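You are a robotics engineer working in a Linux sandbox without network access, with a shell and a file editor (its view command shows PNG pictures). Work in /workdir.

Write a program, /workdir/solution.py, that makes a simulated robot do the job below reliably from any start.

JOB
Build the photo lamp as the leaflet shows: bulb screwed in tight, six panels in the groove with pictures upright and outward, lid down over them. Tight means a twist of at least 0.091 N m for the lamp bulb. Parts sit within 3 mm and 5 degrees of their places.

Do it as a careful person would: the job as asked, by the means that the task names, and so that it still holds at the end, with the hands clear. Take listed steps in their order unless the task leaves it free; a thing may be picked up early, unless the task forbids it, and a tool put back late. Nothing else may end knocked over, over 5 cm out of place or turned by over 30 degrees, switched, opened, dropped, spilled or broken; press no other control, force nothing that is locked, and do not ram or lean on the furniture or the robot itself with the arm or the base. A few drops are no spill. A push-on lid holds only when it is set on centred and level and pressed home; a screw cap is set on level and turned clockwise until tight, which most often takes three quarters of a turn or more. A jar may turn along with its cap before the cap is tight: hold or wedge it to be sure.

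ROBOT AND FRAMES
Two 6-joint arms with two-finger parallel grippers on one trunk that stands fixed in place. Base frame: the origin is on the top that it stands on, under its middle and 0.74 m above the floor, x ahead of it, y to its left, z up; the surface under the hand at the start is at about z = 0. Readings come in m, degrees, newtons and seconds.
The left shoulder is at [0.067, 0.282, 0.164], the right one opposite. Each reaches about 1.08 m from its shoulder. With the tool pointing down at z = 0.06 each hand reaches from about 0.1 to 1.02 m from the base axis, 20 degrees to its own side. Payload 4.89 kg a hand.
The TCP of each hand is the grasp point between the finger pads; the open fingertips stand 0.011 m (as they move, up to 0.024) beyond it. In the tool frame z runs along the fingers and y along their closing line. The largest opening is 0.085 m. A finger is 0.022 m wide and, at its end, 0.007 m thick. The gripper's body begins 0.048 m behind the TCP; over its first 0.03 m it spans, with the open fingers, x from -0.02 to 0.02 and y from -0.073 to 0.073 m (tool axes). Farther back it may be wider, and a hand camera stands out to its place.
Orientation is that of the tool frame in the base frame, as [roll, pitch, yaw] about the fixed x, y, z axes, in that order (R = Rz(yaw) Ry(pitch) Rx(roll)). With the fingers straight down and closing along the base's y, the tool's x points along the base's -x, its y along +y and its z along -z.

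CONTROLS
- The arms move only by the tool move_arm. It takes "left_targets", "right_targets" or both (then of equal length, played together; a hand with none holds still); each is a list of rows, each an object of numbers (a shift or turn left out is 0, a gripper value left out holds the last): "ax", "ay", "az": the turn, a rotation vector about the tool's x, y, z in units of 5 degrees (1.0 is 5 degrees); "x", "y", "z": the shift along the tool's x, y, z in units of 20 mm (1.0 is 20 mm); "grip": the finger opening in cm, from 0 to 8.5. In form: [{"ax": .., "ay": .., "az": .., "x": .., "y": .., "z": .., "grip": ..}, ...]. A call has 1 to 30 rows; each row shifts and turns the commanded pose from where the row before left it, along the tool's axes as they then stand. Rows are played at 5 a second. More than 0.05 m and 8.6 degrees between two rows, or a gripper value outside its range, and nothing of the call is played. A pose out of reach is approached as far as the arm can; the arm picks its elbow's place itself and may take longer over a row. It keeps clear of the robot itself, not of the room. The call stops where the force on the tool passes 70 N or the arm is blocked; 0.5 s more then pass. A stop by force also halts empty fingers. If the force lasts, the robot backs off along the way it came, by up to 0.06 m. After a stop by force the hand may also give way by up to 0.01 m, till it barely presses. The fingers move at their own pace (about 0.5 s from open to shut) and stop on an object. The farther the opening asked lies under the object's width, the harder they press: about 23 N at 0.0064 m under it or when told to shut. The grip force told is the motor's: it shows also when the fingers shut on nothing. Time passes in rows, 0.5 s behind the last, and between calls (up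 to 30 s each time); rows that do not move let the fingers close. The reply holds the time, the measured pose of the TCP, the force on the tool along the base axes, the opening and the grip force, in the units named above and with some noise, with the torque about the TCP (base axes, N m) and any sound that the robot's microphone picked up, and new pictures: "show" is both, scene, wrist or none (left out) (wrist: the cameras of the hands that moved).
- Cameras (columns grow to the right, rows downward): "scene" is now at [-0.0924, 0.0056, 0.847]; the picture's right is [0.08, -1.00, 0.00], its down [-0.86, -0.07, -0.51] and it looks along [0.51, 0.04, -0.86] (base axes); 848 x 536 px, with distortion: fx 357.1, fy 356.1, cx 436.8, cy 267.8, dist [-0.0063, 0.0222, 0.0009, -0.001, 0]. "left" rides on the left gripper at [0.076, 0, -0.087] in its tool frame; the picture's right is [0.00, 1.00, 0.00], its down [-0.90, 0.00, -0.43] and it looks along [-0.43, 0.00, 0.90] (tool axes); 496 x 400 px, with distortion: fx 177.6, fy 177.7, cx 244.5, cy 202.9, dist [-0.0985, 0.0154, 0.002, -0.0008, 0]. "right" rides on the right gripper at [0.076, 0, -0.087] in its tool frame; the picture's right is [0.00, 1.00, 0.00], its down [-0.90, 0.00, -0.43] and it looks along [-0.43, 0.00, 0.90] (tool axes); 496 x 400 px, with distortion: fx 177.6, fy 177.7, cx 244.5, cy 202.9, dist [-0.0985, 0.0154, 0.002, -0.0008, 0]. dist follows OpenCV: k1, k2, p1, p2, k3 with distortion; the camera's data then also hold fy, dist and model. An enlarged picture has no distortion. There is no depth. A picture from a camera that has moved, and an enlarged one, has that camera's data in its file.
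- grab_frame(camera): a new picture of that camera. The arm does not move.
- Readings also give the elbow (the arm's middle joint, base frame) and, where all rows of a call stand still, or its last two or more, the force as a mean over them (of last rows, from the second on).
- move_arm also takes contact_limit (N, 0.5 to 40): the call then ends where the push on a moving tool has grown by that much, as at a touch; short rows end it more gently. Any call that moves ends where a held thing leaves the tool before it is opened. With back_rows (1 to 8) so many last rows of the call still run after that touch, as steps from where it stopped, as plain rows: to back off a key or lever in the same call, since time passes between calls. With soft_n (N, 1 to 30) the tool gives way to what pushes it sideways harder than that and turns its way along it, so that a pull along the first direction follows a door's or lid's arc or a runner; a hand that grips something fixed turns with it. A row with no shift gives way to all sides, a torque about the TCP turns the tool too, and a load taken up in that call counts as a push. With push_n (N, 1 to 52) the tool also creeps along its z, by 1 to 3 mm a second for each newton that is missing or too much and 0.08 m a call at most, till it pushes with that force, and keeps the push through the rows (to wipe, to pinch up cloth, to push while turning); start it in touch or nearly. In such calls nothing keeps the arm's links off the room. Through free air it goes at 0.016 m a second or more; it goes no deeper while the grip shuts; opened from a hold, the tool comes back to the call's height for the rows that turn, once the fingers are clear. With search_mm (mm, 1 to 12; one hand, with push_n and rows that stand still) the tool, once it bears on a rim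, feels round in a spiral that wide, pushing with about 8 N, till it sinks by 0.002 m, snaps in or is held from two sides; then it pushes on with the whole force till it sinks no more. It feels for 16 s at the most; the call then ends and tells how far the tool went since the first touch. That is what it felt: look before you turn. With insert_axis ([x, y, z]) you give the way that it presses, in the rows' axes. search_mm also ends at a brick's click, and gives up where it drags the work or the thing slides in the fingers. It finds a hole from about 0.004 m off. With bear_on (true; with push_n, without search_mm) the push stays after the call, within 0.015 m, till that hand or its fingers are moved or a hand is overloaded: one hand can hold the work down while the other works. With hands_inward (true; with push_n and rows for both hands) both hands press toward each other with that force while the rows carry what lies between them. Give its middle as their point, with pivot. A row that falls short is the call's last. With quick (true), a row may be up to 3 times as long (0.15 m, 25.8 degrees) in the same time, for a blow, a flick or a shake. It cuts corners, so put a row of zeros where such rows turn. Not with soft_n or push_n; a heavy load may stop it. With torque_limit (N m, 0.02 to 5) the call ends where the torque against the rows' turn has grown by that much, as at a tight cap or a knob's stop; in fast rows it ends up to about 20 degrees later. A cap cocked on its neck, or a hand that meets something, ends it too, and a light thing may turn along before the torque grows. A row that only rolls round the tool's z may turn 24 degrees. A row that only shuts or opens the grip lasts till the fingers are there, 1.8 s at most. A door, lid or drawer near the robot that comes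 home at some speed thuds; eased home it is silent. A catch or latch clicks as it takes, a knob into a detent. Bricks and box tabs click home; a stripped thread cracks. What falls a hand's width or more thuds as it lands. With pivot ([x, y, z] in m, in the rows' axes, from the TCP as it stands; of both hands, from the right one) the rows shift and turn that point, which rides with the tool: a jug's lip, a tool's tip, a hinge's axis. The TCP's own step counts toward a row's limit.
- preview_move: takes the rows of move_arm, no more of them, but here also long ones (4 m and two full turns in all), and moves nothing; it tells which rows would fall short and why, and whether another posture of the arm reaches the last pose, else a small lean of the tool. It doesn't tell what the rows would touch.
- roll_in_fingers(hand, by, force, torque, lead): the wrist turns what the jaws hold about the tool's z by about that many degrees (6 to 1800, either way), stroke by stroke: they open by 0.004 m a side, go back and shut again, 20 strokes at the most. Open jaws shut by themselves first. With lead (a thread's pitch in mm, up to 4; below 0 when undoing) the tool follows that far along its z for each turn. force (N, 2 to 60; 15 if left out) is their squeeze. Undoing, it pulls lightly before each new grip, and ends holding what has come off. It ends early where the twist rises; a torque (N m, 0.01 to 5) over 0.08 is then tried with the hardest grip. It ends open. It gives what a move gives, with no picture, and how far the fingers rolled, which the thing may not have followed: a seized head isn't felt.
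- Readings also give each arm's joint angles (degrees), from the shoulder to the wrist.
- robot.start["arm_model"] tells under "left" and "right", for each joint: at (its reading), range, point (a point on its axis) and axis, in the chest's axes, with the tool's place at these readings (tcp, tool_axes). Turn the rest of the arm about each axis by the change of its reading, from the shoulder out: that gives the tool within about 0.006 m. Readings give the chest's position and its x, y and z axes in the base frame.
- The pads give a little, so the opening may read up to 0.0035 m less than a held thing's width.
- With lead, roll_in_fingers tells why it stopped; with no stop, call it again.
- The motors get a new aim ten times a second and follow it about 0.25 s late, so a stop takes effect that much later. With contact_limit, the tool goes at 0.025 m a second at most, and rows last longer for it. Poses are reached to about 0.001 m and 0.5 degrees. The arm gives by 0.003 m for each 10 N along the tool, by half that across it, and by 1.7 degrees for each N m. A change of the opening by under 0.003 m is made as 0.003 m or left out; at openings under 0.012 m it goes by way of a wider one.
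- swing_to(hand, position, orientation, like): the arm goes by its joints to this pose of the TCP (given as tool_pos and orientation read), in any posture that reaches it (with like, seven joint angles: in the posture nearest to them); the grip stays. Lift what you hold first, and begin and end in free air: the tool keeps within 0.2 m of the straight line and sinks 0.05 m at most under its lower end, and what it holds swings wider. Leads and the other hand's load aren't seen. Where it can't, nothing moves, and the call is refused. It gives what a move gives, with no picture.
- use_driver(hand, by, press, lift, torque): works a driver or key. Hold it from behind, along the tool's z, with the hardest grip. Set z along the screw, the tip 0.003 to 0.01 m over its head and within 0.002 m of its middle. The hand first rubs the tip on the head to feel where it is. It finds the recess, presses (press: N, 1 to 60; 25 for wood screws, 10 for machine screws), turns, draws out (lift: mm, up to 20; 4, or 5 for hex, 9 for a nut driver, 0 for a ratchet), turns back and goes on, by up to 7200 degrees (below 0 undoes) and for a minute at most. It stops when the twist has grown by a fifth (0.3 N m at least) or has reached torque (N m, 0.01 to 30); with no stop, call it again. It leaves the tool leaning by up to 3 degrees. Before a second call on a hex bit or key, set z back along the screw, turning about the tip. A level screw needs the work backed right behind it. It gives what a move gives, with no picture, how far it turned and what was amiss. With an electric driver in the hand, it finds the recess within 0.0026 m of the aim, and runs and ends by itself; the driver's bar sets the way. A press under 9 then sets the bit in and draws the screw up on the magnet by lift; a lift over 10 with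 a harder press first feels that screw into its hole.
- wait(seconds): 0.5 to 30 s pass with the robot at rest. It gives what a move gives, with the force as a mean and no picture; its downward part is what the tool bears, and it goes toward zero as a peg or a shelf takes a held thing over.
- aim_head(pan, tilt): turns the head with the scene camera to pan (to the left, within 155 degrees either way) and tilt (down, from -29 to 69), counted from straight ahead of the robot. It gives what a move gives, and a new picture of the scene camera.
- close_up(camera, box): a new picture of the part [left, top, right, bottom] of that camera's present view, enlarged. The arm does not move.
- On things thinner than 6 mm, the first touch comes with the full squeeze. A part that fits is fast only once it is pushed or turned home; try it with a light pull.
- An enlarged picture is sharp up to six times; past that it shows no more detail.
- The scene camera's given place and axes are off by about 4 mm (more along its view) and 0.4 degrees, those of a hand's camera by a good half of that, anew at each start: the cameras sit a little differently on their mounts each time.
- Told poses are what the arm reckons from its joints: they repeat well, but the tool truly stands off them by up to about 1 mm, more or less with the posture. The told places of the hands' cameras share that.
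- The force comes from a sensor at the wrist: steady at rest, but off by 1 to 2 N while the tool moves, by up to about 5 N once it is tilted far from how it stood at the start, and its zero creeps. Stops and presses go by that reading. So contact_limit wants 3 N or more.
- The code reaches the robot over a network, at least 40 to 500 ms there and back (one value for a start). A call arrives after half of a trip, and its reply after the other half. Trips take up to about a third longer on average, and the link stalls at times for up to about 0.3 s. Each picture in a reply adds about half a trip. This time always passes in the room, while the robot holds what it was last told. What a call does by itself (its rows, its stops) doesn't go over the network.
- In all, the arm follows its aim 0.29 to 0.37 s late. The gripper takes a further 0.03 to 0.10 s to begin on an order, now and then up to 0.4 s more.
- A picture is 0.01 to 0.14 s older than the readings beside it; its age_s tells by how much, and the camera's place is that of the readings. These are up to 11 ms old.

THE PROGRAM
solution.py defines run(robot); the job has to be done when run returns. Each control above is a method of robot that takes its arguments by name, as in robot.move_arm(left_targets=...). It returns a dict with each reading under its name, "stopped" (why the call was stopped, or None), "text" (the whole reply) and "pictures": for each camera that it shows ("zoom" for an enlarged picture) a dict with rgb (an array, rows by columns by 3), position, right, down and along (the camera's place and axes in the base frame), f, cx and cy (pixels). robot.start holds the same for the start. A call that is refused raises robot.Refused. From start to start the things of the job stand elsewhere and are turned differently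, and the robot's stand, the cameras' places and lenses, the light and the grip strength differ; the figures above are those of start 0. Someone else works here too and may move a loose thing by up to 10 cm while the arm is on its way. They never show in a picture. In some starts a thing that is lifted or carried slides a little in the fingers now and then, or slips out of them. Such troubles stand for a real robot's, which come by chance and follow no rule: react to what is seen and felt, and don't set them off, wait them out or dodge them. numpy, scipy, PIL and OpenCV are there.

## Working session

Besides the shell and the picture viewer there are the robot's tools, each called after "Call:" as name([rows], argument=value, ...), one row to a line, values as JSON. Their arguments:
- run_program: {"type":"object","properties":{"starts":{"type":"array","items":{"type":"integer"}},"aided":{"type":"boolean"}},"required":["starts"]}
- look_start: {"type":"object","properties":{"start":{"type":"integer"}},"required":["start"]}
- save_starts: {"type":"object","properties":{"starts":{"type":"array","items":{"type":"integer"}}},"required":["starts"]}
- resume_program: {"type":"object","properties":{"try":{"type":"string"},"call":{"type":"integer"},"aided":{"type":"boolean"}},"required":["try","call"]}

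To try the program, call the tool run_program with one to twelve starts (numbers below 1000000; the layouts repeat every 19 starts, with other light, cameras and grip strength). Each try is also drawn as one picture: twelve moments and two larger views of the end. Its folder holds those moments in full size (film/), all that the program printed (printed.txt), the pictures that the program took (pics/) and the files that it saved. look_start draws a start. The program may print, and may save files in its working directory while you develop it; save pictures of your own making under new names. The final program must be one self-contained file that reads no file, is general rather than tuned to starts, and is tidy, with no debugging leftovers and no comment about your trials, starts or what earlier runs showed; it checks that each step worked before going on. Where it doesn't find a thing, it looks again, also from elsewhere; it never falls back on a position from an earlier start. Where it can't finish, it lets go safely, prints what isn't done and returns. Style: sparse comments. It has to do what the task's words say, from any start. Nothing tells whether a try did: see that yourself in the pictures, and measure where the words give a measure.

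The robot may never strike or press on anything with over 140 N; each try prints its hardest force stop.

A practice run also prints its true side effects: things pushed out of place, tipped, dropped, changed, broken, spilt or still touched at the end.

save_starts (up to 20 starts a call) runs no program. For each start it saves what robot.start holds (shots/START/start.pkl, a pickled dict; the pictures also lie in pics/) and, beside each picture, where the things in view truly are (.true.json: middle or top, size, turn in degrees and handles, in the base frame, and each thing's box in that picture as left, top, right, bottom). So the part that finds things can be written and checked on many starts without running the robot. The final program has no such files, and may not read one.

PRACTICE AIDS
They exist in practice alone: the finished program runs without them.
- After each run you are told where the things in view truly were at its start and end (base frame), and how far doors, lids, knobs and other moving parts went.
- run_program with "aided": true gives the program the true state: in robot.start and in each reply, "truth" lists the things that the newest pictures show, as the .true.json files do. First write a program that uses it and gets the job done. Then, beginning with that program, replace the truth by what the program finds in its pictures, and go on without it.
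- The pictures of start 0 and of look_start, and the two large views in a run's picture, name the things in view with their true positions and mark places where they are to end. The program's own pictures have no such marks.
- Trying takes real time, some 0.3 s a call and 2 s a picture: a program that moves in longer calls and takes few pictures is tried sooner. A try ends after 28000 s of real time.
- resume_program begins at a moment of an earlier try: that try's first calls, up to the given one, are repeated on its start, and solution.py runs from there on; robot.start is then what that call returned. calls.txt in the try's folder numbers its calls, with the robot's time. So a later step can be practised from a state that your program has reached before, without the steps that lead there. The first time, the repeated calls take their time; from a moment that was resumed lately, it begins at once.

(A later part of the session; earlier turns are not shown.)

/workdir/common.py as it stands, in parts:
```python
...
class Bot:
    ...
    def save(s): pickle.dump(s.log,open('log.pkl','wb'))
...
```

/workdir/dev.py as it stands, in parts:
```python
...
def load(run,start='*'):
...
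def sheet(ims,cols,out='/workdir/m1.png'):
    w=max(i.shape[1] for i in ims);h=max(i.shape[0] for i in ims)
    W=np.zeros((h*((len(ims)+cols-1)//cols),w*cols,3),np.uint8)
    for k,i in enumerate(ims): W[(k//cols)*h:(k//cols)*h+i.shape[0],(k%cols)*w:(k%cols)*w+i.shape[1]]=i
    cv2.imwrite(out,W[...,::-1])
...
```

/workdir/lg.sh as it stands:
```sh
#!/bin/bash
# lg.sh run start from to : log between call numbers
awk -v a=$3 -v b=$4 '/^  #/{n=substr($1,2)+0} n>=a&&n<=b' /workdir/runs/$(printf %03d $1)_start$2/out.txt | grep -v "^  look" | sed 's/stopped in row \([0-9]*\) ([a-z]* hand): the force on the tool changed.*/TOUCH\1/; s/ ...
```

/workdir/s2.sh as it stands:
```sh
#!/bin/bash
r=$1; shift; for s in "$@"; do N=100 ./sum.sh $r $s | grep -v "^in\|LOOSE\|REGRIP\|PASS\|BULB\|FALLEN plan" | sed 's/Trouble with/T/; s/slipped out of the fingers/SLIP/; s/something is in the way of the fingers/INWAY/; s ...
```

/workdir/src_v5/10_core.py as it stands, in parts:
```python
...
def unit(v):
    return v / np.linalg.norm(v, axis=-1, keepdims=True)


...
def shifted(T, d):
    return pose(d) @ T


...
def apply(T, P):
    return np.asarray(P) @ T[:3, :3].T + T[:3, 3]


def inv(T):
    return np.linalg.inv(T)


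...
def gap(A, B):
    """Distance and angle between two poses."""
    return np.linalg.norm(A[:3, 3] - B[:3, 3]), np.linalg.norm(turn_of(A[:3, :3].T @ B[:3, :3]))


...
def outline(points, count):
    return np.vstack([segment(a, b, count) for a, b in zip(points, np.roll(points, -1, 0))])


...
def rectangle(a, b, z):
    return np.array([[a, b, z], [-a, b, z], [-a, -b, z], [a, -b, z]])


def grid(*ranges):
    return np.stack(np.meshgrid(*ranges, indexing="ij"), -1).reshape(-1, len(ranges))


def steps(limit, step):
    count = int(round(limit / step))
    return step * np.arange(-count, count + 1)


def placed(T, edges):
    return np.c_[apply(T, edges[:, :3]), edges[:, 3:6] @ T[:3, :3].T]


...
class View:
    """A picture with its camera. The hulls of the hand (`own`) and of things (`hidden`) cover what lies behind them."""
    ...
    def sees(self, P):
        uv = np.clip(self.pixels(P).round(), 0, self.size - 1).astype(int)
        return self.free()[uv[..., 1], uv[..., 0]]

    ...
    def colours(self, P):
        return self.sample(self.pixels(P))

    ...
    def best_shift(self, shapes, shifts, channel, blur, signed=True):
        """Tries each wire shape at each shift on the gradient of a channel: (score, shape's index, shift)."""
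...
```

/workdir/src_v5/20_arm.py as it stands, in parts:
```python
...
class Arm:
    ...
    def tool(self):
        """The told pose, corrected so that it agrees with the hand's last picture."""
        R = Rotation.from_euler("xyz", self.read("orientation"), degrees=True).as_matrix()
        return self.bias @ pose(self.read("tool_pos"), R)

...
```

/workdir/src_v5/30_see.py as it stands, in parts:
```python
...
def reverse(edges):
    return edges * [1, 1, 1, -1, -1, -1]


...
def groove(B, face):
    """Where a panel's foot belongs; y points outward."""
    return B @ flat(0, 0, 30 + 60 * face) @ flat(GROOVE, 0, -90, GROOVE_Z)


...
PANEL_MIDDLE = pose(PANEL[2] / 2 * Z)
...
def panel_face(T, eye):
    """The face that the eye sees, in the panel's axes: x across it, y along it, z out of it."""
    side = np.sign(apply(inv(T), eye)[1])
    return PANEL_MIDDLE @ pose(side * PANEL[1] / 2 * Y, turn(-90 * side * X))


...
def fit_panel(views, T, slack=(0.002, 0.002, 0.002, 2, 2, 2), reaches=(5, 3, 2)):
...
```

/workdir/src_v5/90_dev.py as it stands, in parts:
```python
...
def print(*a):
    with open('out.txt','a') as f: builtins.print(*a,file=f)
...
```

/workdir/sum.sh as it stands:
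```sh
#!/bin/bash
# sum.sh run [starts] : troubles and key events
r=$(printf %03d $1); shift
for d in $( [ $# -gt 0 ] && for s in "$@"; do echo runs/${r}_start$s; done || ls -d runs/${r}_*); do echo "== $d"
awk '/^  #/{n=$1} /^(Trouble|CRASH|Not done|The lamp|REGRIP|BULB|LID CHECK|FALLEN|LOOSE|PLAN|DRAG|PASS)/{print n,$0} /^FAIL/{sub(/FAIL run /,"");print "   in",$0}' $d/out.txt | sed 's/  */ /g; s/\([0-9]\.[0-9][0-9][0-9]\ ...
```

```bash
cd /workdir && ./s2.sh 47 137 133 136 138 | awk '!(seen[substr($0,6)]++>1)'; ./lg.sh 47 137 125 235 150 | grep -v "^ #[0-9]* go" | head -70
```

```text
== runs/047_start137
#140 FALLEN ('panel', 0) [0.273 0.014 0.187]
#144 T panel 1 of 6: the panel SLIP
#166 PLAN right 0.059 False 0.001
#306 T panel 6 of 6: the panel SLIP
#329 DRAG left [0.045 0. 0. ] 0 0
#352 PLAN right 0.059 True 0.001
#365 FALLEN ('panel', 5) [0.358 0.050 0.165]
#367 T panel 6 of 6: the panel SLIP
#391 PLAN right 0.059 True 0.001
#527 LID CHECK [1.033 0.049 0.708] 0.655
#530 The lamp is built.
== runs/047_start133
#208 FALLEN ('panel', 4) [0.194 0.275 0.195]
#210 T panel 5 of 6: the panel SLIP
#232 PLAN left 0.004 False 0.001
#465 FALLEN ('lid', 0) [0.223 0.010 0.176]
#469 T the lid: the lid SLIP
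#489 T the lid: can't find the lid
#510 T the lid: can't find the lid
#682 Not done: the lid, and all that follows it in the leaflet.
== runs/047_start136
#232 FALLEN ('panel', 3) [ 0.267 -0.034 0.196]
#236 T panel 4 of 6: the panel SLIP
#271 T panel 4 of 6: the panel SLIP
#527 FALLEN ('lid', 0) [ 0.301 -0.077 0.176]
#531 T the lid: the lid SLIP
#744 Not done: the lid, and all that follows it in the leaflet.
== runs/047_start138
#277 FALLEN ('panel', 5) [ 0.266 -0.017 0.195]
#493 T panel 6 of 6: can't find the missing panel
#553 DRAG left [-0.076 -0.064 0. ] 30 300
#558 T panel 6 of 6: the loose panel is not where it was
#645 DRAG left [ 0.007 -0.044 0. ] 30 0
#650 T panel 6 of 6: the loose panel is not where it was
#673 T panel 6 of 6: can't get at the loose panel
#696 T panel 6 of 6: can't get at the loose panel
#843 Not done: panel 6 of 6, and all that follows it in the leaflet.
twists [0.0,0.0,0.0,0.12,0.13,0.15,0.18,0.17,0.15,0.25,0.46]
turned 1085.3426 True
 #128 grip l [0.2802,-0.0418,0.078] err [0.4 -0.1 2.8] [-0.1 -0.1 1.1] F [0.3,0.0,0.5] T -0.01 w 0.0395 0.1 
CHECKPOINT 129 panel 1 of 6
PANEL 1 left 5 [0. 180. 0.]
board [0.2754 0.1521] -3.1816 0.6608 76
 #135 grip l [0.2238,0.2048,0.0725] err [-0.3 0.4 -0.2] [-0.4 -0.1 -0.] F [0.4,-0.1,0.3] T 0.0 w 0.0042 37.3 
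sideways [-0.0001 0.0954] 1.0 60
held panel 0.0
base [0.059 0.0813] 6.1960 0.8167 156
FALLEN ('panel',0) [0.2735 0.0144 0.1879]
Trouble with panel 1 of 6: the panel slipped out of the fingers
FAIL run fit_a_panel seat_panel lower_to settle move play follow follow check_hold
 #149 grip l [0.2734,0.0144,0.1873] err [0. 0. 0.] [0. -0. 0.] F [0.2,0.4,0.3] T 0.0 w 0.0129 0.1 
CHECKPOINT 150 panel 1 of 6
search [0.2735 0.0144 0.] 3 0.6521 [0.3878 0.0318 0.0054]
LOOSE 0.9045 [0.3881 0.0319 0.0073] [0.1173 -0.001 0.9931] [0.9876 0.1054 -0.1166] 0.7916 152
reading 0.03 2.8 0.93
reading 0.05 -0.0 0.86
reading 0.09 1.6 0.94
ring 0.1969 [0.3248 0.0738 0.]
PLAN right 0.059 [-0. 0.01 0.045] [-0.1173 0.001 -0.9931] False 0.0015
 #175 grip r [0.3906,0.0308,0.0202] err [0.5 -0.7 0.3] [-0. 0.1 0.] F [-0.1,0.7,0.4] T -0.02 w 0.0627 0.1 
loose grasp [-0.0335 0.8498 -3.0914] [-1.0,0.9,1.5]
 #177 grip r [0.39,0.0311,0.0203] err [0.3 -0.5 0.8] [-0.2 -0.1 -0.1] F [-0.7,0.9,4.1] T -0.03 w 0.0593 41.7 
 #178 grip r [0.39,0.0311,0.0203] err [0.3 -0.5 0.8] [-0.2 -0.1 -0.1] F [-0.9,0.8,4.1] T -0.02 w 0.0593 42.0 
held panel [0.092 1.1683 0.883] [1.659 -0.1077 0.4447] 0.6929 79
reading 0.0 0.8 0.76
reading 0.62 -1.2 0.97
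PASS left [0. 0. 0.064] [0.3746 0. -0.9272]
held panel [-0.4329 -2.4668 -0.2427] [-2.4579 0.201 0.2827] 0.6695 77
 #195 grip l [0.3065,-0.0295,0.1816] err [0.4 -0.6 1.6] [-0.4 -0.1 -0.] F [1.6,0.2,-0.3] T -0.11 w 0.0042 37.8 
 #196 grip r [0.3003,-0.0519,0.1792] err [0.3 -1.2 -0.5] [0.2 -0.2 -0.1] F [-0.3,-0.6,2.1] T -0.13 w 0.0718 0.0 
base [0.27 0.325] 6.1535 0.9251 173
REGRIP
stands -1.0706 [0.3878 -1.1643 -1.4382]
 #206 grip l [0.2742,0.0186,0.0865] err [0. 0. 0.] [0. 0. 0.] F [-0.1,-0.4,-0.2] T 0.0 w 0.0099 0.1 
 #208 grip l [0.2732,0.0189,0.0874] err [-0.6 0.3 -0.2] [0. 0. -0.] F [-0.1,-0.2,0.0] T -0.02 w 0.0042 37.6 
held panel -1.2802
foot [-0.462 0.2597 13.8727]
foot after [-0.2966 0.0284 12.2691]
foot searched [-0.1213 -1.2232 0.5]
 #218 grip l [0.2716,0.0136,0.0757] err [0. 0. -0.1] [0. -0.1 0.1] F [-0.2,-0.1,0.1] T -0.02 w 0.016 0.0 
CHECKPOINT 219 panel 2 of 6
PANEL 0 left 2 [0. 180. 0.]
board [0.2765 0.1519] -3.3936 0.6742 89
 #225 grip l [0.2181,0.1039,0.0717] err [0. -0.3 -0.4] [0.3 0.2 0.2] F [0.7,-0.6,1.1] T -0.01 w 0.0042 38.0 
sideways [0.0001 0.0127] 0.9666 58
held panel -0.7292
base [0.2009 -0.056] 6.1863 0.9285 156
```

```bash
cd /workdir && grep -n "def read_panel" -A42 src/30_see.py; cat > t44.py <<'P'
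from dev import *
vs=load(47,137)
idx=[k for k,v in enumerate(vs) if v.held is not None and len(v.state['filled'])==0 and v.state['tight']]
print(idx)
k0=idx[0]
ims=[]
for k,v in enumerate(vs):
    if v.state['tight'] and len(v.state['filled'])==0 and k>=k0+9:
        im=np.clip(v.rgb*1.2,0,255).astype(np.uint8);im=cv2.resize(im,(330,262));cv2.putText(im,str(k),(4,16),0,.6,(255,255,0),1);ims.append(im)
ims=ims[:9]
v3=vs[-3:];B=v3[-1].state['base'];row=[]
for f in range(6):
    T=groove(B,f);v=max(v3,key=lambda v:apply(inv(T),v.eye)[1])
    zz,xx=np.meshgrid(np.linspace(.092,0,262),np.linspace(.031,-.031,165),indexing='ij')
    P=apply(T,np.stack([xx,0*xx+.002,zz],-1))
    im=v.colours(P);row.append(np.clip(im*220/np.percentile(im,98),0,255).astype(np.uint8))
ims+=[np.hstack(row[i:i+2]) for i in (0,2,4)]
sheet(ims,4)
P
python t44.py
```

```text
338:def read_panel(views, T):
339-    """The turn that puts the picture at +y and upright, or None. The margin under the picture is the wider one."""
340-    frame = reverse(outline(rectangle(0.0265, 0.0342, 0), 16))
341-    shifts = grid(steps(0.0015, 0.0005), [0.0], steps(0.004, 0.0002)) @ T[:3, :3].T
342-    sightings = []
343-    for view in views:
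344-        face = panel_face(T, view.eye)
345-        score, _, shift = view.best_shift([placed(T @ face, frame)], shifts, brightness, 1.2)
346-        print("reading", round(score, 2), round(shift @ T[:3, 2] * 1000, 1), unit(apply(inv(T @ face), view.eye))[2].round(2))
347-        if score > 0.35 and unit(apply(inv(T @ face), view.eye))[2] > 0.55:
348-            sightings.append([face[1, 2], shift @ T[:3, 2]])
349-    front, up = np.mean(sightings or [[0, 0]], axis=0)
350-    if abs(front) < 0.5 or not 0.0007 < abs(up) < 0.003:
351-        return None
352-    return PANEL_MIDDLE @ pose(R=np.diag(np.sign([front * up, front, up]))) @ inv(PANEL_MIDDLE)
353-
354-
355-# The lid: origin at the middle of its lower edge, x towards a corner.
356-
357-LID_EDGES = outline(hexagon(RIM, LID_TOP), 16)
358-
359-
360-def lid_hull(T):
361-    return apply(T, np.vstack([hexagon(RIM + 0.001, 0), hexagon(RIM + 0.001, LID_TOP), KNOB_TOP * Z]))
362-
363-
364-def fit_lid(views, T, slack=(0.005, 0.005, 0.005, 6, 6, 3), reaches=(12, 6, 3, 2)):
365-    knob = circle(0.011, KNOB_TOP, 24)
366-    shapes = {view: np.vstack([silhouette(LID_EDGES, 0, apply(inv(T), view.eye)), knob]) for view in views}
367-    signs = np.r_[-np.ones(len(LID_EDGES)), np.zeros(len(knob))]
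368-    fit = Fit(views, lambda x, view: (placed(nudge(T, x), shapes[view]), signs), slack, reaches)
369-    return nudge(T, fit.x), fit
370-
371-
372-def find_lid(view, area=BENCH, z=BOARD_Z, least=0.5):
373-    score, T = vote(view, darkness, LID_EDGES, z + LID_TOP, steps(30, 3), 1, area)[0]
374-    print("lid vote", z, score, T[:3, 3])
375-    return shifted(T, z * Z) if score > least else None
376-
377-
378-# The bulb: origin at the tip of its thread, z towards the dome.
379-
380-def bulb_hull(T):
[23, 24, 33, 35, 37, 38]
```

View /workdir/m1.png

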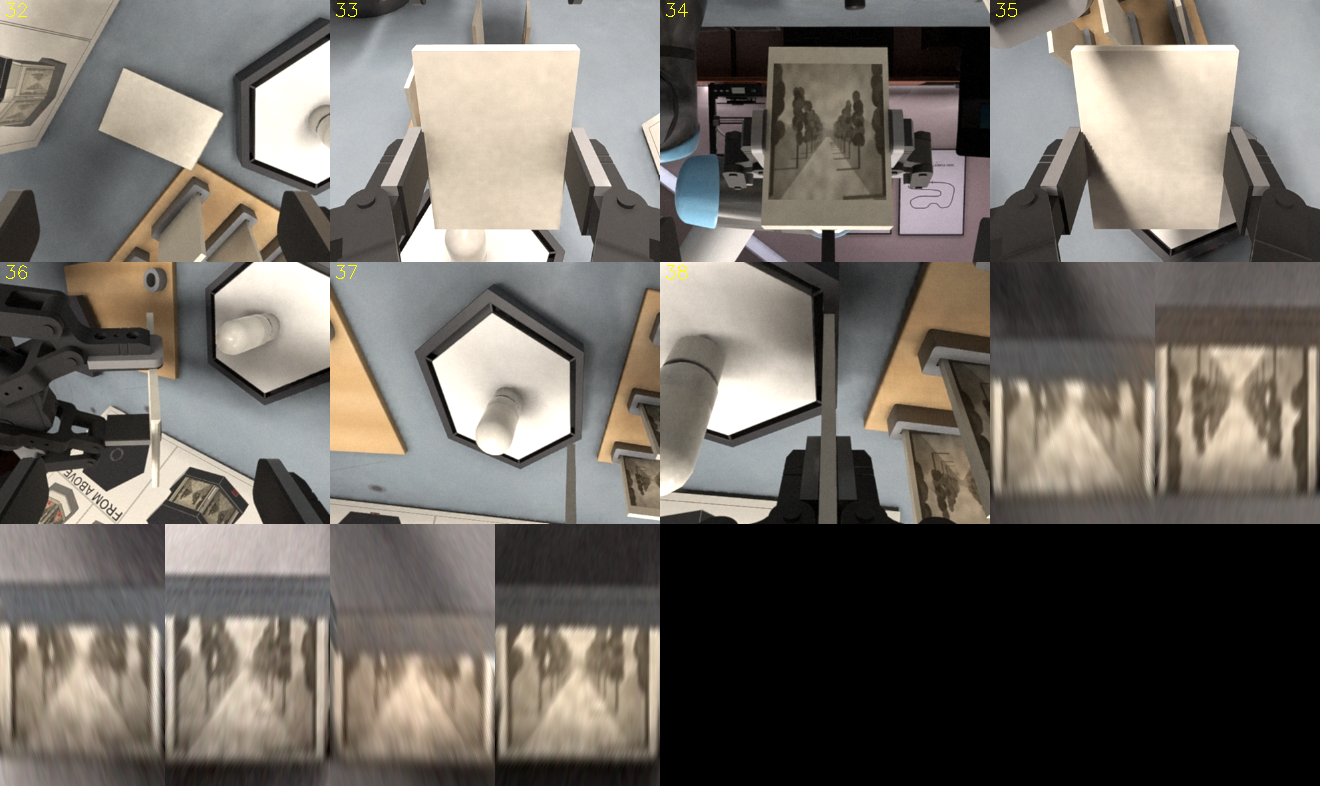

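```bash
cd /workdir && grep -n "^def panel_face" -A8 src/30_see.py; grep -n "^def fit_panel" -A12 src/30_see.py; grep -n "^def panel_outline" -A10 src/30_see.py;  grep -n "def best_shift" -A22 src/10_core.py; grep -n "def colours" -A8 src/10_core.py; grep -n "def visible\|def sees\|def cover" -A10 src/10_core.py; cat > t45.py <<'P'
from dev import *
import os,io,contextlib
from multiprocessing import Pool
def work(d):
    run,s=os.path.basename(d).split('_start');out=[]
    try: vs=load(run,s)
    except Exception: return out
    for k in range(1,len(vs)-1):
        st=vs[k].state
        if not st.get('tight') or len(st['filled'])==6 or 'loose' not in st: continue
        if vs[k].held is not None and vs[k+1].hand!=vs[k].hand and vs[k+1].held is None:
            T=vs[k].tool@vs[k].held;pair=vs[k:k+2]
            by_faces=vs[k].width<.02
            pair[1].hidden=pair[0].own if by_faces else []
            slack=(0.003,0.0001,0.003,0.2,4,0.2) if by_faces else (0.0002,0.003,0.003,4,0.5,3)
            R=[fit_panel(pair,vs[k].tool@shifted(vs[k].held,sh),slack,(12,6,3,2)) for sh in grid(steps(.003,.003),[0.],steps(.006,.003))]
            T2,fit=max(R,key=lambda r:r[1].share-15*min(gap(r[0],T)[0],.008))
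            if fit.share>.52: out.append((d,k,'held',pair,T2))
        if len(vs[k+1].state['loose'])>len(st['loose']) and k>2:
            L=vs[k+1].state['loose'][-1]
            if isinstance(L,tuple): out.append((d,k,'loose',vs[k-2:k+1],L[0]))
    for o in out:
        for v in o[3]: v.rgb=v.rgb.astype(np.uint8)
    return [(d,k,kind,[{a:b for a,b in v.__dict__.items() if a!='state'} for v in V],T) for d,k,kind,V,T in out]
if __name__=='__main__':
    ds=[d for d in sorted(glob.glob('runs/0[34]*_start*')) if os.path.exists(d+'/views.pkl') and int(d[5:8])>=35]
    with Pool(4) as p: R=sum(p.map(work,ds,1),[])
    pickle.dump(R,open('reads.pkl','wb'));print(len(R),sum(r[2]=='held' for r in R))
P
nproc; time python t45.py 2>&1 | tail -5
```

```text
308:def panel_face(T, eye):
309-    """The face that the eye sees, in the panel's axes: x across it, y along it, z out of it."""
310-    side = np.sign(apply(inv(T), eye)[1])
311-    return PANEL_MIDDLE @ pose(side * PANEL[1] / 2 * Y, turn(-90 * side * X))
312-
313-
314-def panel_outline(T, eye):
315-    face = panel_face(T, eye)
316-    edges = outline(rectangle(PANEL[0] / 2, PANEL[2] / 2, 0), 16)
320:def fit_panel(views, T, slack=(0.002, 0.002, 0.002, 2, 2, 2), reaches=(5, 3, 2)):
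321-    def moved(x):
322-        return nudge(T @ PANEL_MIDDLE, x) @ inv(PANEL_MIDDLE)
323-
324-    shapes = {view: panel_outline(T, view.eye) for view in views}
325-    fit = Fit(views, lambda x, view: (placed(moved(x), shapes[view]), 0), slack, reaches)
326-    return moved(fit.x), fit
327-
328-
329-def rested(T):
330-    """A loose panel's pose, made flat where it lies nearly so on a level surface, and kept above the bench."""
331-    middle, up = middle_of(T), np.sign(T[2, 1]) * T[:3, 1]
332-    for z in np.array([0, BOARD_Z, PLATE_Z]) + PANEL[1] / 2:
314:def panel_outline(T, eye):
315-    face = panel_face(T, eye)
316-    edges = outline(rectangle(PANEL[0] / 2, PANEL[2] / 2, 0), 16)
317-    return placed(face, silhouette(edges, -PANEL[1], apply(inv(T @ face), eye)))
318-
319-
320-def fit_panel(views, T, slack=(0.002, 0.002, 0.002, 2, 2, 2), reaches=(5, 3, 2)):
321-    def moved(x):
322-        return nudge(T @ PANEL_MIDDLE, x) @ inv(PANEL_MIDDLE)
323-
324-    shapes = {view: panel_outline(T, view.eye) for view in views}
265:    def best_shift(self, shapes, shifts, channel, blur, signed=True):
266-        """Tries each wire shape at each shift on the gradient of a channel: (score, shape's index, shift)."""
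267-        field = slopes(channel(self.rgb), blur, 0.03 / blur) * self.free()[..., None]
268-        best = (-1.0, 0, shifts[0])
269-        for k, edges in enumerate(shapes):
270-            P = edges[None, :, :3] + shifts[:, None]
271-            uv = self.pixels(P)
272-            along = unit(self.pixels(P + 1e-4 * edges[:, 3:6]) - uv + 1e-9)
273-            u, v = np.moveaxis(np.clip(uv.round(), 0, self.size - 1).astype(int), -1, 0)
274-            rise = field[v, u, 0] * along[..., 1] - field[v, u, 1] * along[..., 0]
275-            score = (rise if signed else np.abs(rise)).mean(1)
276-            if score.max() > best[0]:
277-                best = (score.max(), k, shifts[score.argmax()])
278-        return best
279-
280-    def edges(self, edges, signs, reach):
281-        """Finds the strongest edge across each model edge point, within `reach` pixels.
282-
283-        Sign 1 wants the side left of the tangent brighter, -1 darker, 0 takes any change of colour."""
284-        uv = self.pixels(edges[:, :3])
285-        along = unit(self.pixels(edges[:, :3] + 1e-4 * edges[:, 3:6]) - uv + 1e-9)
286-        across = np.c_[along[:, 1], -along[:, 0]]
287-        s = np.arange(-reach - 2, reach + 2.01, 0.5)
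253:    def colours(self, P):
254-        return self.sample(self.pixels(P))
255-
256-    def plan(self, middle, half, step):
257-        """The level plane through `middle` seen from above: colours, visibility and places."""
258-        a, b = (np.arange(-h, h + step / 2, step) for h in np.broadcast_to(half, 2))
259-        P = np.stack(np.broadcast_arrays(a[None, :], b[:, None], 0.0), -1) + middle
260-        uv = self.pixels(P).astype(np.float32)
261-        scale = step * self.focal[0] / np.linalg.norm(middle - self.eye)
231:    def cover(self, hulls):
232-        mask = np.zeros(self.rgb.shape[:2], np.uint8)
233-        for hull in hulls:
234-            uv = np.clip(self.pixels(hull), -8000, 8000).round().astype(np.int32)
235-            cv2.fillConvexPoly(mask, cv2.convexHull(uv), 1)
236-        return mask
237-
238-    def free(self):
239-        mask = cv2.dilate(self.cover(self.own + self.hidden), np.ones((5, 5), np.uint8)) == 0
240-        mask[:3], mask[-3:], mask[:, :3], mask[:, -3:] = False, False, False, False
241-        return mask
--
243:    def sees(self, P):
244-        uv = np.clip(self.pixels(P).round(), 0, self.size - 1).astype(int)
245-        return self.free()[uv[..., 1], uv[..., 0]]
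246-
247-    def sample(self, uv, image=None):
248-        image = self.rgb if image is None else image
249-        at = [uv[..., 1], uv[..., 0]]
250-        return np.stack([map_coordinates(image[..., k], at, order=1, mode="nearest")
251-                         for k in range(image.shape[2])], -1)
252-
253-    def colours(self, P):
2
295 209
real	1m37.811s
user	2m45.398s
sys	0m7.463s
```

```bash
cd /workdir && cat > t46.py <<'P'
from dev import *
R=pickle.load(open('reads.pkl','rb'))
def mk(s):
    v=View.__new__(View);v.own=[];v.__dict__.update(s);v.rgb=v.rgb.astype(np.float32);return v
frame=reverse(outline(rectangle(0.0265,0.0342,0),16))
S=[]
for i,(d,k,kind,V,T) in enumerate(R):
    for j,v in enumerate(map(mk,V)):
        face=panel_face(T,v.eye);facing=unit(apply(inv(T@face),v.eye))[2]
        if facing<.55: continue
        shifts=grid(steps(0.0015,0.0005),[0.0],steps(0.004,0.0002))@T[:3,:3].T
        sc,_,sh=v.best_shift([placed(T@face,frame)],shifts,brightness,1.2)
        T1,fit=fit_panel([v],T,reaches=(8,4,2))
        sc1,_,sh1=v.best_shift([placed(T1@face,frame)],shifts,brightness,1.2)
        shw=grid(steps(0.003,0.0005),[0.0],steps(0.007,0.0004))@T[:3,:3].T
        scw,_,shw=v.best_shift([placed(T@face,frame)],shw,brightness,1.2)
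        zz,xx=np.meshgrid(np.linspace(.0342,-.0342,68),np.linspace(.0265,-.0265,53),indexing='ij')
        P=apply(T@PANEL_MIDDLE,np.stack([xx,0*xx+np.sign(face[1,2])*.002,zz],-1))+shw
        S.append(dict(i=i,j=j,d=d,k=k,kind=kind,facing=facing,sc=sc,up=sh@T[:3,2]*1e3,sc1=sc1,up1=sh1@T[:3,2]*1e3,share=fit.share,scw=scw,upw=shw@T[:3,2]*1e3,front=face[1,2],im=v.colours(P),sees=v.sees(P)))
pickle.dump(S,open('sight.pkl','wb'));print(len(S))
P
time python t46.py; cat > t47.py <<'P'
from dev import *
S=pickle.load(open('sight.pkl','rb'))
G=[s for s in S if s['sc']>.35]
print(len(G))
def norm(s):
    g=np.log(s['im'].mean(2)+2);m=s['sees'];return (g-g[m].mean())/g[m].std()*m
t=np.mean([norm(s)[::int(np.sign(s['up'])) or 1] for s in G],0)
for s in G:
    n=norm(s);s['c']=((n*t).sum()-(n[::-1]*t).sum())/s['sees'].sum()
t=np.mean([norm(s)[::int(np.sign(s['c']))] for s in G],0);np.save('tmpl.npy',t)
for s in S:
    n=norm(s);s['c']=((n*t).sum()-(n[::-1]*t).sum())/s['sees'].sum()
pickle.dump(S,open('sight.pkl','wb'))
print('abs c',np.percentile([abs(s['c']) for s in G],[0,1,5,50,100]))
for key in('up','up1'):
    u=np.array([s[key]*np.sign(s['c']) for s in G]);print(key,np.percentile(u,[0,1,2,5,25,50,75,95,100]).round(1),(u<-.7).sum(),(abs(u)<=.7).sum())
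for s in G:
    if s['up']*np.sign(s['c'])<0 or s['up1']*np.sign(s['c'])<0 or abs(s['c'])<.2: print(s['d'],s['k'],s['kind'],s['j'],*[round(float(s[k]),2) for k in('facing','sc','up','sc1','up1','share','c')],s['sees'].mean().round(2))
ims=[np.repeat(np.clip(t*70+128,0,255).astype(np.uint8)[...,None],3,2),np.repeat(np.clip((t-t[::-1])*70+128,0,255).astype(np.uint8)[...,None],3,2)]
G.sort(key=lambda s:abs(s['c']))
for s in G[:22]+G[22::12][:24]:
    im=s['im'][::int(np.sign(s['c']))];ims.append(np.clip(im*220/np.percentile(im,98),0,255).astype(np.uint8))
sheet([cv2.resize(i,None,fx=2,fy=2) for i in ims],12)
P
python t47.py
```

```text
439
248
abs c [0.0558 0.0836 0.0956 0.1811 0.2823]
up [-1.6 -1.2 -0.8  0.   1.4  1.6  2.   2.6  3.6] 6 16
up1 [-1.   0.1  0.4  0.6  1.6  1.8  2.   2.4  3.4] 1 14
runs/035_start66 40 loose 0 0.91 0.74 1.6 0.75 2.0 1.0 0.19 1.0
runs/035_start66 40 loose 1 0.92 0.73 1.8 0.72 2.2 1.0 0.19 1.0
runs/035_start66 40 loose 2 0.93 0.39 1.6 0.19 2.8 0.82 0.14 0.45
runs/035_start66 49 loose 0 0.92 0.75 1.6 0.76 1.4 1.0 0.18 1.0
runs/035_start66 49 loose 1 0.93 0.74 2.0 0.73 1.8 1.0 0.18 1.0
runs/035_start66 49 loose 2 0.92 0.52 1.8 0.33 1.4 0.93 0.17 0.61
runs/035_start66 58 loose 0 0.92 0.72 2.2 0.73 1.8 1.0 0.18 1.0
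runs/035_start66 58 loose 1 0.93 0.48 2.0 0.27 1.6 0.95 0.15 0.55
runs/035_start66 58 loose 2 0.92 0.75 1.6 0.76 1.4 1.0 0.18 1.0
runs/035_start66 68 loose 0 0.93 0.75 1.4 0.71 1.6 0.98 0.19 1.0
runs/035_start66 68 loose 1 0.92 0.63 1.4 0.62 2.2 0.88 0.19 0.96
runs/035_start66 68 loose 2 0.92 0.74 1.2 0.45 2.2 0.96 0.17 1.0
runs/035_start66 72 held 0 0.76 0.53 1.6 0.35 2.4 0.84 0.2 0.97
runs/035_start66 74 held 0 0.75 0.47 1.4 0.5 1.6 0.85 0.15 0.97
runs/035_start66 83 loose 0 0.93 0.42 1.6 0.22 2.4 0.95 0.12 0.57
runs/035_start66 83 loose 1 0.91 0.73 2.2 0.73 2.0 1.0 0.19 1.0
runs/035_start66 83 loose 2 0.92 0.74 2.6 0.72 2.4 1.0 0.19 1.0
runs/035_start66 105 held 0 0.8 0.75 1.6 0.74 1.8 0.87 0.18 1.0
runs/035_start66 107 held 0 0.79 0.72 1.4 0.71 2.0 0.83 0.16 1.0
runs/035_start67 34 held 1 0.96 0.54 -1.8 0.56 -1.8 1.0 -0.19 0.83
runs/035_start67 36 held 1 0.89 0.54 -0.4 0.5 0.4 1.0 0.19 0.83
runs/035_start67 42 held 1 0.89 0.56 1.6 0.57 1.8 1.0 0.19 0.82
runs/035_start67 48 held 1 0.9 0.52 -0.4 0.51 0.6 0.98 0.19 0.82
runs/035_start67 54 held 1 0.9 0.55 1.6 0.57 1.8 1.0 0.19 0.82
runs/035_start67 60 held 1 0.9 0.55 1.6 0.57 1.8 1.0 0.19 0.83
runs/035_start67 66 held 1 0.9 0.53 -0.2 0.5 0.8 1.0 0.19 0.82
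runs/035_start67 72 held 1 0.91 0.56 1.6 0.57 1.8 1.0 0.19 0.83
runs/035_start67 74 held 0 0.77 0.59 1.4 0.71 1.8 0.87 0.15 0.99
runs/035_start67 97 held 0 0.83 0.48 1.6 0.49 1.8 0.93 0.16 0.89
runs/035_start67 99 held 0 0.84 0.46 1.6 0.41 1.6 0.67 0.17 0.89
runs/035_start68 45 held 0 0.68 0.41 -1.4 0.39 1.4 0.86 0.14 0.97
runs/035_start69 31 loose 1 0.77 0.51 1.6 0.34 2.0 0.98 0.15 0.91
runs/035_start69 41 loose 1 0.94 0.56 1.8 0.48 1.4 0.83 0.15 0.9
runs/035_start69 51 loose 1 0.75 0.36 2.0 0.37 1.8 0.94 0.13 0.96
runs/035_start69 51 loose 2 0.84 0.48 2.0 0.4 1.6 0.94 0.13 0.92
runs/035_start69 60 loose 0 0.77 0.37 2.6 0.38 2.2 0.94 0.12 0.97
runs/035_start69 60 loose 1 0.84 0.51 2.2 0.4 1.6 0.98 0.12 0.92
runs/035_start69 69 loose 0 0.56 0.59 1.8 0.47 1.4 0.86 0.17 0.9
runs/035_start69 69 loose 2 0.95 0.58 2.0 0.33 2.0 0.85 0.18 0.9
runs/035_start69 98 loose 0 0.92 0.74 1.2 0.75 1.6 1.0 0.18 1.0
runs/035_start69 98 loose 1 0.91 0.74 1.8 0.38 1.8 0.92 0.15 1.0
runs/035_start69 98 loose 2 0.92 0.77 1.6 0.74 2.0 1.0 0.19 1.0
runs/035_start69 112 loose 0 0.94 0.71 0.8 0.76 1.8 1.0 0.15 1.0
runs/035_start69 112 loose 2 0.91 0.71 3.2 0.74 2.4 1.0 0.17 1.0
runs/035_start69 132 loose 0 0.93 0.72 0.6 0.76 1.6 1.0 0.17 1.0
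runs/035_start69 132 loose 1 0.9 0.7 2.0 0.69 1.8 1.0 0.16 1.0
runs/035_start69 132 loose 2 0.91 0.77 2.2 0.75 2.6 1.0 0.19 1.0
runs/035_start69 158 loose 0 0.93 0.76 1.4 0.74 2.0 1.0 0.15 1.0
runs/035_start69 158 loose 1 0.9 0.69 1.6 0.37 2.2 0.83 0.15 1.0
runs/035_start69 158 loose 2 0.92 0.76 2.6 0.75 2.4 1.0 0.19 1.0
runs/035_start69 172 loose 0 0.93 0.68 1.6 0.76 1.8 1.0 0.18 1.0
runs/035_start69 172 loose 1 0.93 0.66 1.6 0.39 2.2 0.92 0.14 1.0
runs/035_start69 186 loose 0 0.93 0.71 1.6 0.74 2.0 0.98 0.18 1.0
runs/035_start69 186 loose 1 0.92 0.67 2.0 0.39 1.8 0.89 0.14 1.0
runs/035_start69 200 loose 0 0.94 0.74 1.4 0.72 1.6 0.94 0.18 1.0
runs/035_start69 200 loose 1 0.9 0.7 2.0 0.41 2.0 0.88 0.17 1.0
runs/035_start69 200 loose 2 0.91 0.75 3.0 0.44 1.8 0.95 0.19 1.0
runs/035_start69 208 loose 0 0.9 0.71 2.2 0.72 1.6 0.92 0.18 1.0
runs/035_start69 208 loose 1 0.92 0.73 1.4 0.76 1.4 1.0 0.19 1.0
runs/035_start69 208 loose 2 0.93 0.75 2.6 0.73 1.8 1.0 0.18 1.0
runs/035_start69 216 loose 0 0.9 0.7 2.0 0.42 2.0 0.91 0.16 1.0
runs/035_start69 216 loose 2 0.93 0.74 1.6 0.73 1.4 0.97 0.17 1.0
runs/035_start69 230 loose 0 0.92 0.76 1.8 0.73 1.8 1.0 0.2 1.0
runs/035_start69 230 loose 1 0.92 0.74 2.0 0.4 2.2 0.92 0.17 1.0
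runs/035_start69 230 loose 2 0.92 0.77 2.8 0.44 1.8 0.97 0.2 1.0
runs/035_start70 36 loose 0 0.94 0.64 0.8 0.76 1.4 1.0 0.18 1.0
runs/035_start70 36 loose 1 0.92 0.73 2.8 0.72 2.0 1.0 0.18 1.0
runs/035_start70 36 loose 2 0.89 0.69 3.0 0.73 2.0 1.0 0.15 1.0
runs/035_start70 44 loose 0 0.93 0.73 2.4 0.72 2.0 1.0 0.18 1.0
runs/035_start70 44 loose 1 0.92 0.75 1.6 0.76 1.4 1.0 0.19 1.0
runs/035_start70 44 loose 2 0.91 0.71 2.0 0.72 1.6 1.0 0.19 1.0
runs/035_start70 53 loose 0 0.93 0.67 1.6 0.38 1.8 0.96 0.16 0.95
runs/035_start70 53 loose 1 0.91 0.74 1.6 0.74 2.0 1.0 0.19 1.0
runs/035_start70 53 loose 2 0.92 0.74 2.0 0.72 2.6 1.0 0.18 1.0
runs/035_start70 62 loose 0 0.92 0.74 1.8 0.74 1.8 1.0 0.19 1.0
runs/035_start70 62 loose 1 0.92 0.74 2.0 0.73 2.6 1.0 0.18 1.0
runs/035_start70 62 loose 2 0.93 0.37 2.0 0.38 1.8 1.0 0.19 0.46
runs/035_start70 71 loose 1 0.92 0.74 1.4 0.75 1.4 1.0 0.18 1.0
runs/035_start70 71 loose 2 0.91 0.71 2.2 0.71 1.6 1.0 0.19 1.0
runs/035_start70 86 loose 0 0.93 0.73 2.0 0.72 2.2 1.0 0.18 1.0
runs/035_start70 86 loose 1 0.9 0.72 1.6 0.4 1.6 0.94 0.19 1.0
runs/035_start70 97 held 0 0.9 0.66 1.8 0.71 2.0 0.98 0.19 1.0
runs/035_start71 133 held 1 0.96 0.66 -1.6 0.75 -1.8 0.91 -0.2 1.0
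runs/035_start71 171 held 1 0.97 0.68 2.6 0.75 1.8 0.83 0.09 1.0
runs/035_start71 177 held 0 0.78 0.54 1.6 0.53 1.4 0.88 0.15 0.99
runs/035_start72 34 held 1 0.95 0.6 2.0 0.6 2.0 0.96 0.1 0.56
runs/036_start69 23 loose 0 0.92 0.73 2.0 0.73 2.0 1.0 0.2 1.0
runs/036_start69 23 loose 1 0.92 0.74 1.6 0.39 2.0 0.89 0.19 1.0
runs/036_start69 43 loose 0 0.92 0.53 1.0 0.51 2.2 0.7 0.16 1.0
runs/036_start69 43 loose 1 0.92 0.6 0.8 0.6 1.4 0.8 0.16 1.0
runs/036_start69 43 loose 2 0.92 0.58 1.2 0.59 1.6 0.81 0.17 1.0
runs/036_start69 51 loose 0 0.92 0.6 0.8 0.59 1.4 0.77 0.17 1.0
runs/036_start69 51 loose 1 0.92 0.58 1.8 0.59 1.6 0.83 0.17 1.0
runs/036_start69 51 loose 2 0.92 0.51 1.2 0.37 1.2 0.56 0.14 1.0
runs/036_start69 59 loose 0 0.92 0.6 1.6 0.6 1.6 0.81 0.17 1.0
runs/036_start69 59 loose 1 0.92 0.52 1.0 0.23 1.4 0.66 0.15 1.0
runs/036_start69 59 loose 2 0.92 0.58 1.0 0.58 1.6 0.81 0.16 1.0
runs/036_start69 67 loose 0 0.92 0.6 1.8 0.31 1.8 0.75 0.18 1.0
runs/036_start69 67 loose 1 0.92 0.57 1.4 0.56 2.0 0.72 0.18 1.0
runs/036_start69 67 loose 2 0.92 0.6 1.8 0.59 1.8 0.83 0.16 1.0
runs/036_start69 93 loose 0 0.92 0.76 1.6 0.46 2.0 0.92 0.19 1.0
runs/036_start69 93 loose 1 0.92 0.75 2.0 0.71 2.0 1.0 0.18 1.0
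runs/036_start69 93 loose 2 0.92 0.76 2.0 0.73 2.2 1.0 0.18 1.0
runs/037_start69 19 held 0 0.89 0.65 0.8 0.65 1.0 0.98 0.17 1.0
runs/040_start82 54 held 1 0.95 0.59 -0.6 0.6 -0.4 0.9 -0.09 0.53
runs/040_start82 58 held 1 0.99 0.57 -1.4 0.58 -2.0 0.74 -0.09 0.51
runs/040_start82 81 held 0 0.88 0.45 0.0 0.51 1.0 0.96 0.15 0.98
runs/040_start83 43 held 1 0.98 0.36 -1.2 0.4 -1.6 0.75 -0.19 1.0
runs/040_start83 49 held 0 0.79 0.43 2.0 0.48 1.4 0.86 0.13 0.99
runs/040_start84 48 held 1 0.83 0.47 -0.6 0.44 0.0 1.0 0.17 0.58
runs/040_start84 50 held 0 0.7 0.46 -1.2 0.48 -1.0 1.0 0.22 0.89
runs/040_start84 66 held 1 0.96 0.7 -1.6 0.77 -1.8 0.8 -0.19 1.0
runs/043_start107 32 held 1 0.95 0.6 -0.6 0.6 -0.2 0.94 -0.09 0.54
runs/043_start107 36 held 1 0.99 0.59 -0.8 0.59 -1.0 0.96 -0.08 0.52
runs/044_start109 38 held 1 0.97 0.69 2.2 0.73 1.8 0.84 0.1 1.0
runs/044_start111 34 held 1 0.96 0.57 -2.0 0.58 -1.8 0.98 -0.19 0.83
runs/044_start111 36 held 1 0.87 0.56 2.0 0.57 1.8 0.9 0.17 0.8
runs/044_start111 38 held 0 0.72 0.52 1.8 0.49 1.2 0.87 0.19 0.99
runs/044_start111 61 held 1 0.95 0.71 2.2 0.74 1.8 0.86 0.09 1.0
runs/044_start112 127 held 0 0.66 0.49 1.2 0.5 1.2 0.94 0.19 0.8
runs/044_start112 129 held 0 0.66 0.5 1.4 0.49 1.2 1.0 0.17 0.8
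runs/044_start113 53 loose 0 0.83 0.68 1.6 0.34 1.8 0.89 0.17 1.0
runs/044_start113 53 loose 1 0.96 0.74 1.8 0.76 1.6 1.0 0.19 1.0
runs/044_start113 53 loose 2 0.92 0.71 2.6 0.71 2.4 1.0 0.19 1.0
runs/044_start113 63 loose 0 0.83 0.63 1.4 0.66 2.0 1.0 0.17 1.0
runs/044_start113 63 loose 1 0.96 0.73 1.4 0.75 1.6 1.0 0.18 1.0
runs/044_start113 63 loose 2 0.92 0.72 2.0 0.7 2.4 0.97 0.19 1.0
runs/044_start113 67 held 0 0.8 0.72 1.8 0.73 2.0 0.96 0.2 1.0
runs/044_start113 69 held 0 0.8 0.56 -0.6 0.58 0.4 0.87 0.15 1.0
runs/044_start113 78 loose 0 0.83 0.67 2.0 0.33 1.8 0.88 0.17 1.0
runs/044_start113 78 loose 1 0.96 0.71 2.4 0.74 1.8 1.0 0.19 1.0
runs/044_start113 78 loose 2 0.92 0.72 2.6 0.71 2.4 0.97 0.19 1.0
runs/044_start113 102 held 0 0.9 0.61 0.0 0.69 1.0 0.96 0.17 1.0
runs/044_start114 36 held 0 0.95 0.41 1.8 0.42 1.8 1.0 0.18 0.76
runs/044_start115 74 loose 0 0.94 0.71 1.6 0.73 1.6 0.98 0.16 1.0
runs/044_start115 74 loose 1 0.66 0.73 1.8 0.61 1.8 0.97 0.17 1.0
runs/044_start115 74 loose 2 0.89 0.74 1.4 0.73 2.4 1.0 0.19 1.0
runs/044_start115 83 loose 0 0.87 0.73 2.2 0.71 2.4 1.0 0.19 1.0
runs/044_start115 83 loose 1 0.94 0.7 2.0 0.73 1.6 0.97 0.16 1.0
runs/044_start115 83 loose 2 0.64 0.53 1.8 0.43 1.6 0.96 0.13 0.64
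runs/044_start115 92 loose 0 0.73 0.39 1.8 0.38 1.8 0.94 0.13 1.0
runs/044_start115 92 loose 1 0.67 0.5 2.6 0.33 1.6 0.93 0.15 0.98
runs/044_start115 92 loose 2 0.91 0.71 2.6 0.74 2.0 0.98 0.17 1.0
runs/044_start115 101 loose 0 0.93 0.73 1.2 0.73 2.2 0.97 0.18 1.0
runs/044_start115 101 loose 1 0.89 0.71 2.0 0.72 1.6 0.97 0.17 1.0
runs/044_start115 109 loose 0 0.89 0.71 1.8 0.71 1.8 0.97 0.16 1.0
runs/044_start115 109 loose 2 0.93 0.72 1.2 0.72 2.0 0.98 0.18 1.0
runs/044_start115 117 loose 1 0.93 0.74 1.4 0.73 2.0 1.0 0.18 1.0
runs/044_start115 117 loose 2 0.9 0.71 1.6 0.72 1.8 0.98 0.16 1.0
runs/044_start115 125 loose 0 0.93 0.73 1.6 0.73 2.2 0.95 0.18 1.0
runs/044_start115 125 loose 1 0.89 0.71 2.0 0.72 1.8 0.97 0.16 1.0
runs/044_start115 133 loose 0 0.9 0.71 1.6 0.72 1.8 0.97 0.16 1.0
runs/044_start115 133 loose 2 0.93 0.74 1.4 0.74 2.2 0.98 0.18 1.0
runs/044_start115 141 loose 1 0.93 0.73 1.4 0.73 2.0 1.0 0.18 1.0
runs/044_start115 141 loose 2 0.89 0.71 1.8 0.71 1.8 0.98 0.16 1.0
runs/044_start115 149 loose 0 0.93 0.73 1.0 0.73 2.2 0.98 0.19 1.0
runs/044_start115 149 loose 1 0.89 0.71 1.8 0.71 1.8 0.97 0.16 1.0
runs/044_start115 157 loose 0 0.9 0.72 1.8 0.72 1.8 0.97 0.16 1.0
runs/044_start115 157 loose 2 0.93 0.74 1.0 0.73 2.0 0.98 0.18 1.0
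runs/044_start115 165 loose 1 0.93 0.73 1.2 0.74 2.0 0.95 0.18 1.0
runs/044_start115 165 loose 2 0.89 0.72 1.8 0.72 1.6 0.97 0.17 1.0
runs/044_start115 173 loose 0 0.93 0.73 1.6 0.73 2.0 1.0 0.18 1.0
runs/044_start115 173 loose 1 0.9 0.71 1.8 0.72 1.8 0.98 0.17 1.0
runs/044_start115 181 loose 0 0.9 0.66 1.6 0.36 2.4 0.89 0.16 1.0
runs/044_start115 181 loose 1 0.64 0.37 1.8 0.36 2.2 0.95 0.19 0.45
runs/044_start115 181 loose 2 0.92 0.73 2.4 0.73 2.0 0.98 0.18 1.0
runs/044_start115 189 loose 0 0.63 0.35 2.0 0.35 1.4 0.94 0.17 0.43
runs/044_start115 189 loose 1 0.91 0.73 2.6 0.73 2.2 0.95 0.18 1.0
runs/044_start115 189 loose 2 0.9 0.65 1.2 0.36 2.2 0.88 0.15 1.0
runs/044_start116 101 held 0 0.85 0.43 -1.6 0.48 -0.6 1.0 0.2 0.98
runs/044_start116 103 held 0 0.74 0.4 3.6 0.47 3.4 0.92 0.12 0.94
runs/044_start116 105 held 0 0.79 0.55 1.4 0.24 2.0 0.97 0.2 0.96
runs/044_start116 107 held 0 0.78 0.5 2.2 0.53 0.4 1.0 0.2 0.96
runs/044_start116 111 held 0 0.79 0.45 2.4 0.54 1.8 0.82 0.15 0.99
runs/044_start116 142 held 1 0.96 0.72 2.0 0.74 1.8 0.89 0.09 1.0
runs/046_start115 20 held 0 0.89 0.61 -1.2 0.65 0.6 0.91 0.14 1.0
runs/047_start129 39 held 1 0.96 0.59 2.0 0.59 1.8 0.96 0.1 0.53
runs/047_start130 42 held 1 0.96 0.63 1.0 0.74 2.0 0.81 0.08 1.0
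runs/047_start130 57 held 1 0.96 0.59 -2.0 0.58 -2.0 0.94 -0.09 0.6
runs/047_start131 44 held 0 0.9 0.56 -0.4 0.73 2.0 0.96 0.15 1.0
runs/047_start131 50 held 0 0.79 0.42 2.0 0.57 1.6 0.9 0.11 0.98
runs/047_start132 40 held 1 0.96 0.74 -1.0 0.76 -1.6 0.64 -0.19 1.0
runs/047_start136 69 held 0 0.68 0.68 1.6 0.67 1.8 0.96 0.18 0.99
runs/047_start136 71 held 0 0.67 0.65 1.4 0.64 1.4 0.8 0.18 0.99
runs/047_start137 33 held 1 0.97 0.62 -1.2 0.71 0.8 0.8 0.08 1.0
runs/047_start137 74 held 0 0.77 0.72 1.6 0.71 2.0 0.79 0.19 1.0
runs/047_start137 76 held 0 0.76 0.64 -0.8 0.41 0.8 0.86 0.2 1.0
runs/047_start138 168 loose 2 0.66 0.43 1.6 0.31 1.8 0.95 0.11 0.9
runs/047_start138 176 loose 1 0.66 0.43 1.8 0.32 1.4 0.95 0.11 0.89
runs/047_start138 184 loose 0 0.66 0.42 1.8 0.31 1.2 0.95 0.1 0.89
runs/047_start138 192 loose 2 0.66 0.39 1.8 0.28 1.4 0.95 0.09 0.91
runs/047_start138 208 loose 0 0.66 0.44 1.6 0.32 1.0 0.97 0.11 0.9
runs/047_start138 216 loose 2 0.67 0.4 2.0 0.3 1.4 0.95 0.06 0.88
runs/047_start138 224 loose 1 0.66 0.44 1.6 0.32 1.0 0.95 0.11 0.9
runs/047_start139 63 held 0 0.79 0.75 1.8 0.74 1.8 0.83 0.2 1.0
runs/047_start139 65 held 0 0.78 0.7 1.6 0.69 1.8 0.81 0.18 1.0
runs/047_start140 72 held 1 0.97 0.62 -1.4 0.62 -1.2 0.84 -0.19 1.0
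runs/047_start140 111 held 1 0.96 0.62 -1.4 0.76 -1.6 0.86 -0.2 1.0
runs/047_start140 117 held 0 0.77 0.61 1.6 0.59 1.8 0.86 0.15 0.99
real	0m27.064s
user	0m25.585s
sys	0m1.283s
/workdir/t47.py:6: RuntimeWarning: Mean of empty slice.
  g=np.log(s['im'].mean(2)+2);m=s['sees'];return (g-g[m].mean())/g[m].std()*m
numpy/_core/_methods.py:144: RuntimeWarning: invalid value encountered in divide
  ret = ret.dtype.type(ret / rcount)
numpy/_core/_methods.py:222: RuntimeWarning: Degrees of freedom <= 0 for slice
  ret = _var(a, axis=axis, dtype=dtype, out=out, ddof=ddof,
numpy/_core/_methods.py:180: RuntimeWarning: invalid value encountered in divide
  arrmean = um.true_divide(arrmean, div, out=arrmean,
numpy/_core/_methods.py:214: RuntimeWarning: invalid value encountered in divide
  ret = ret.dtype.type(ret / rcount)
```

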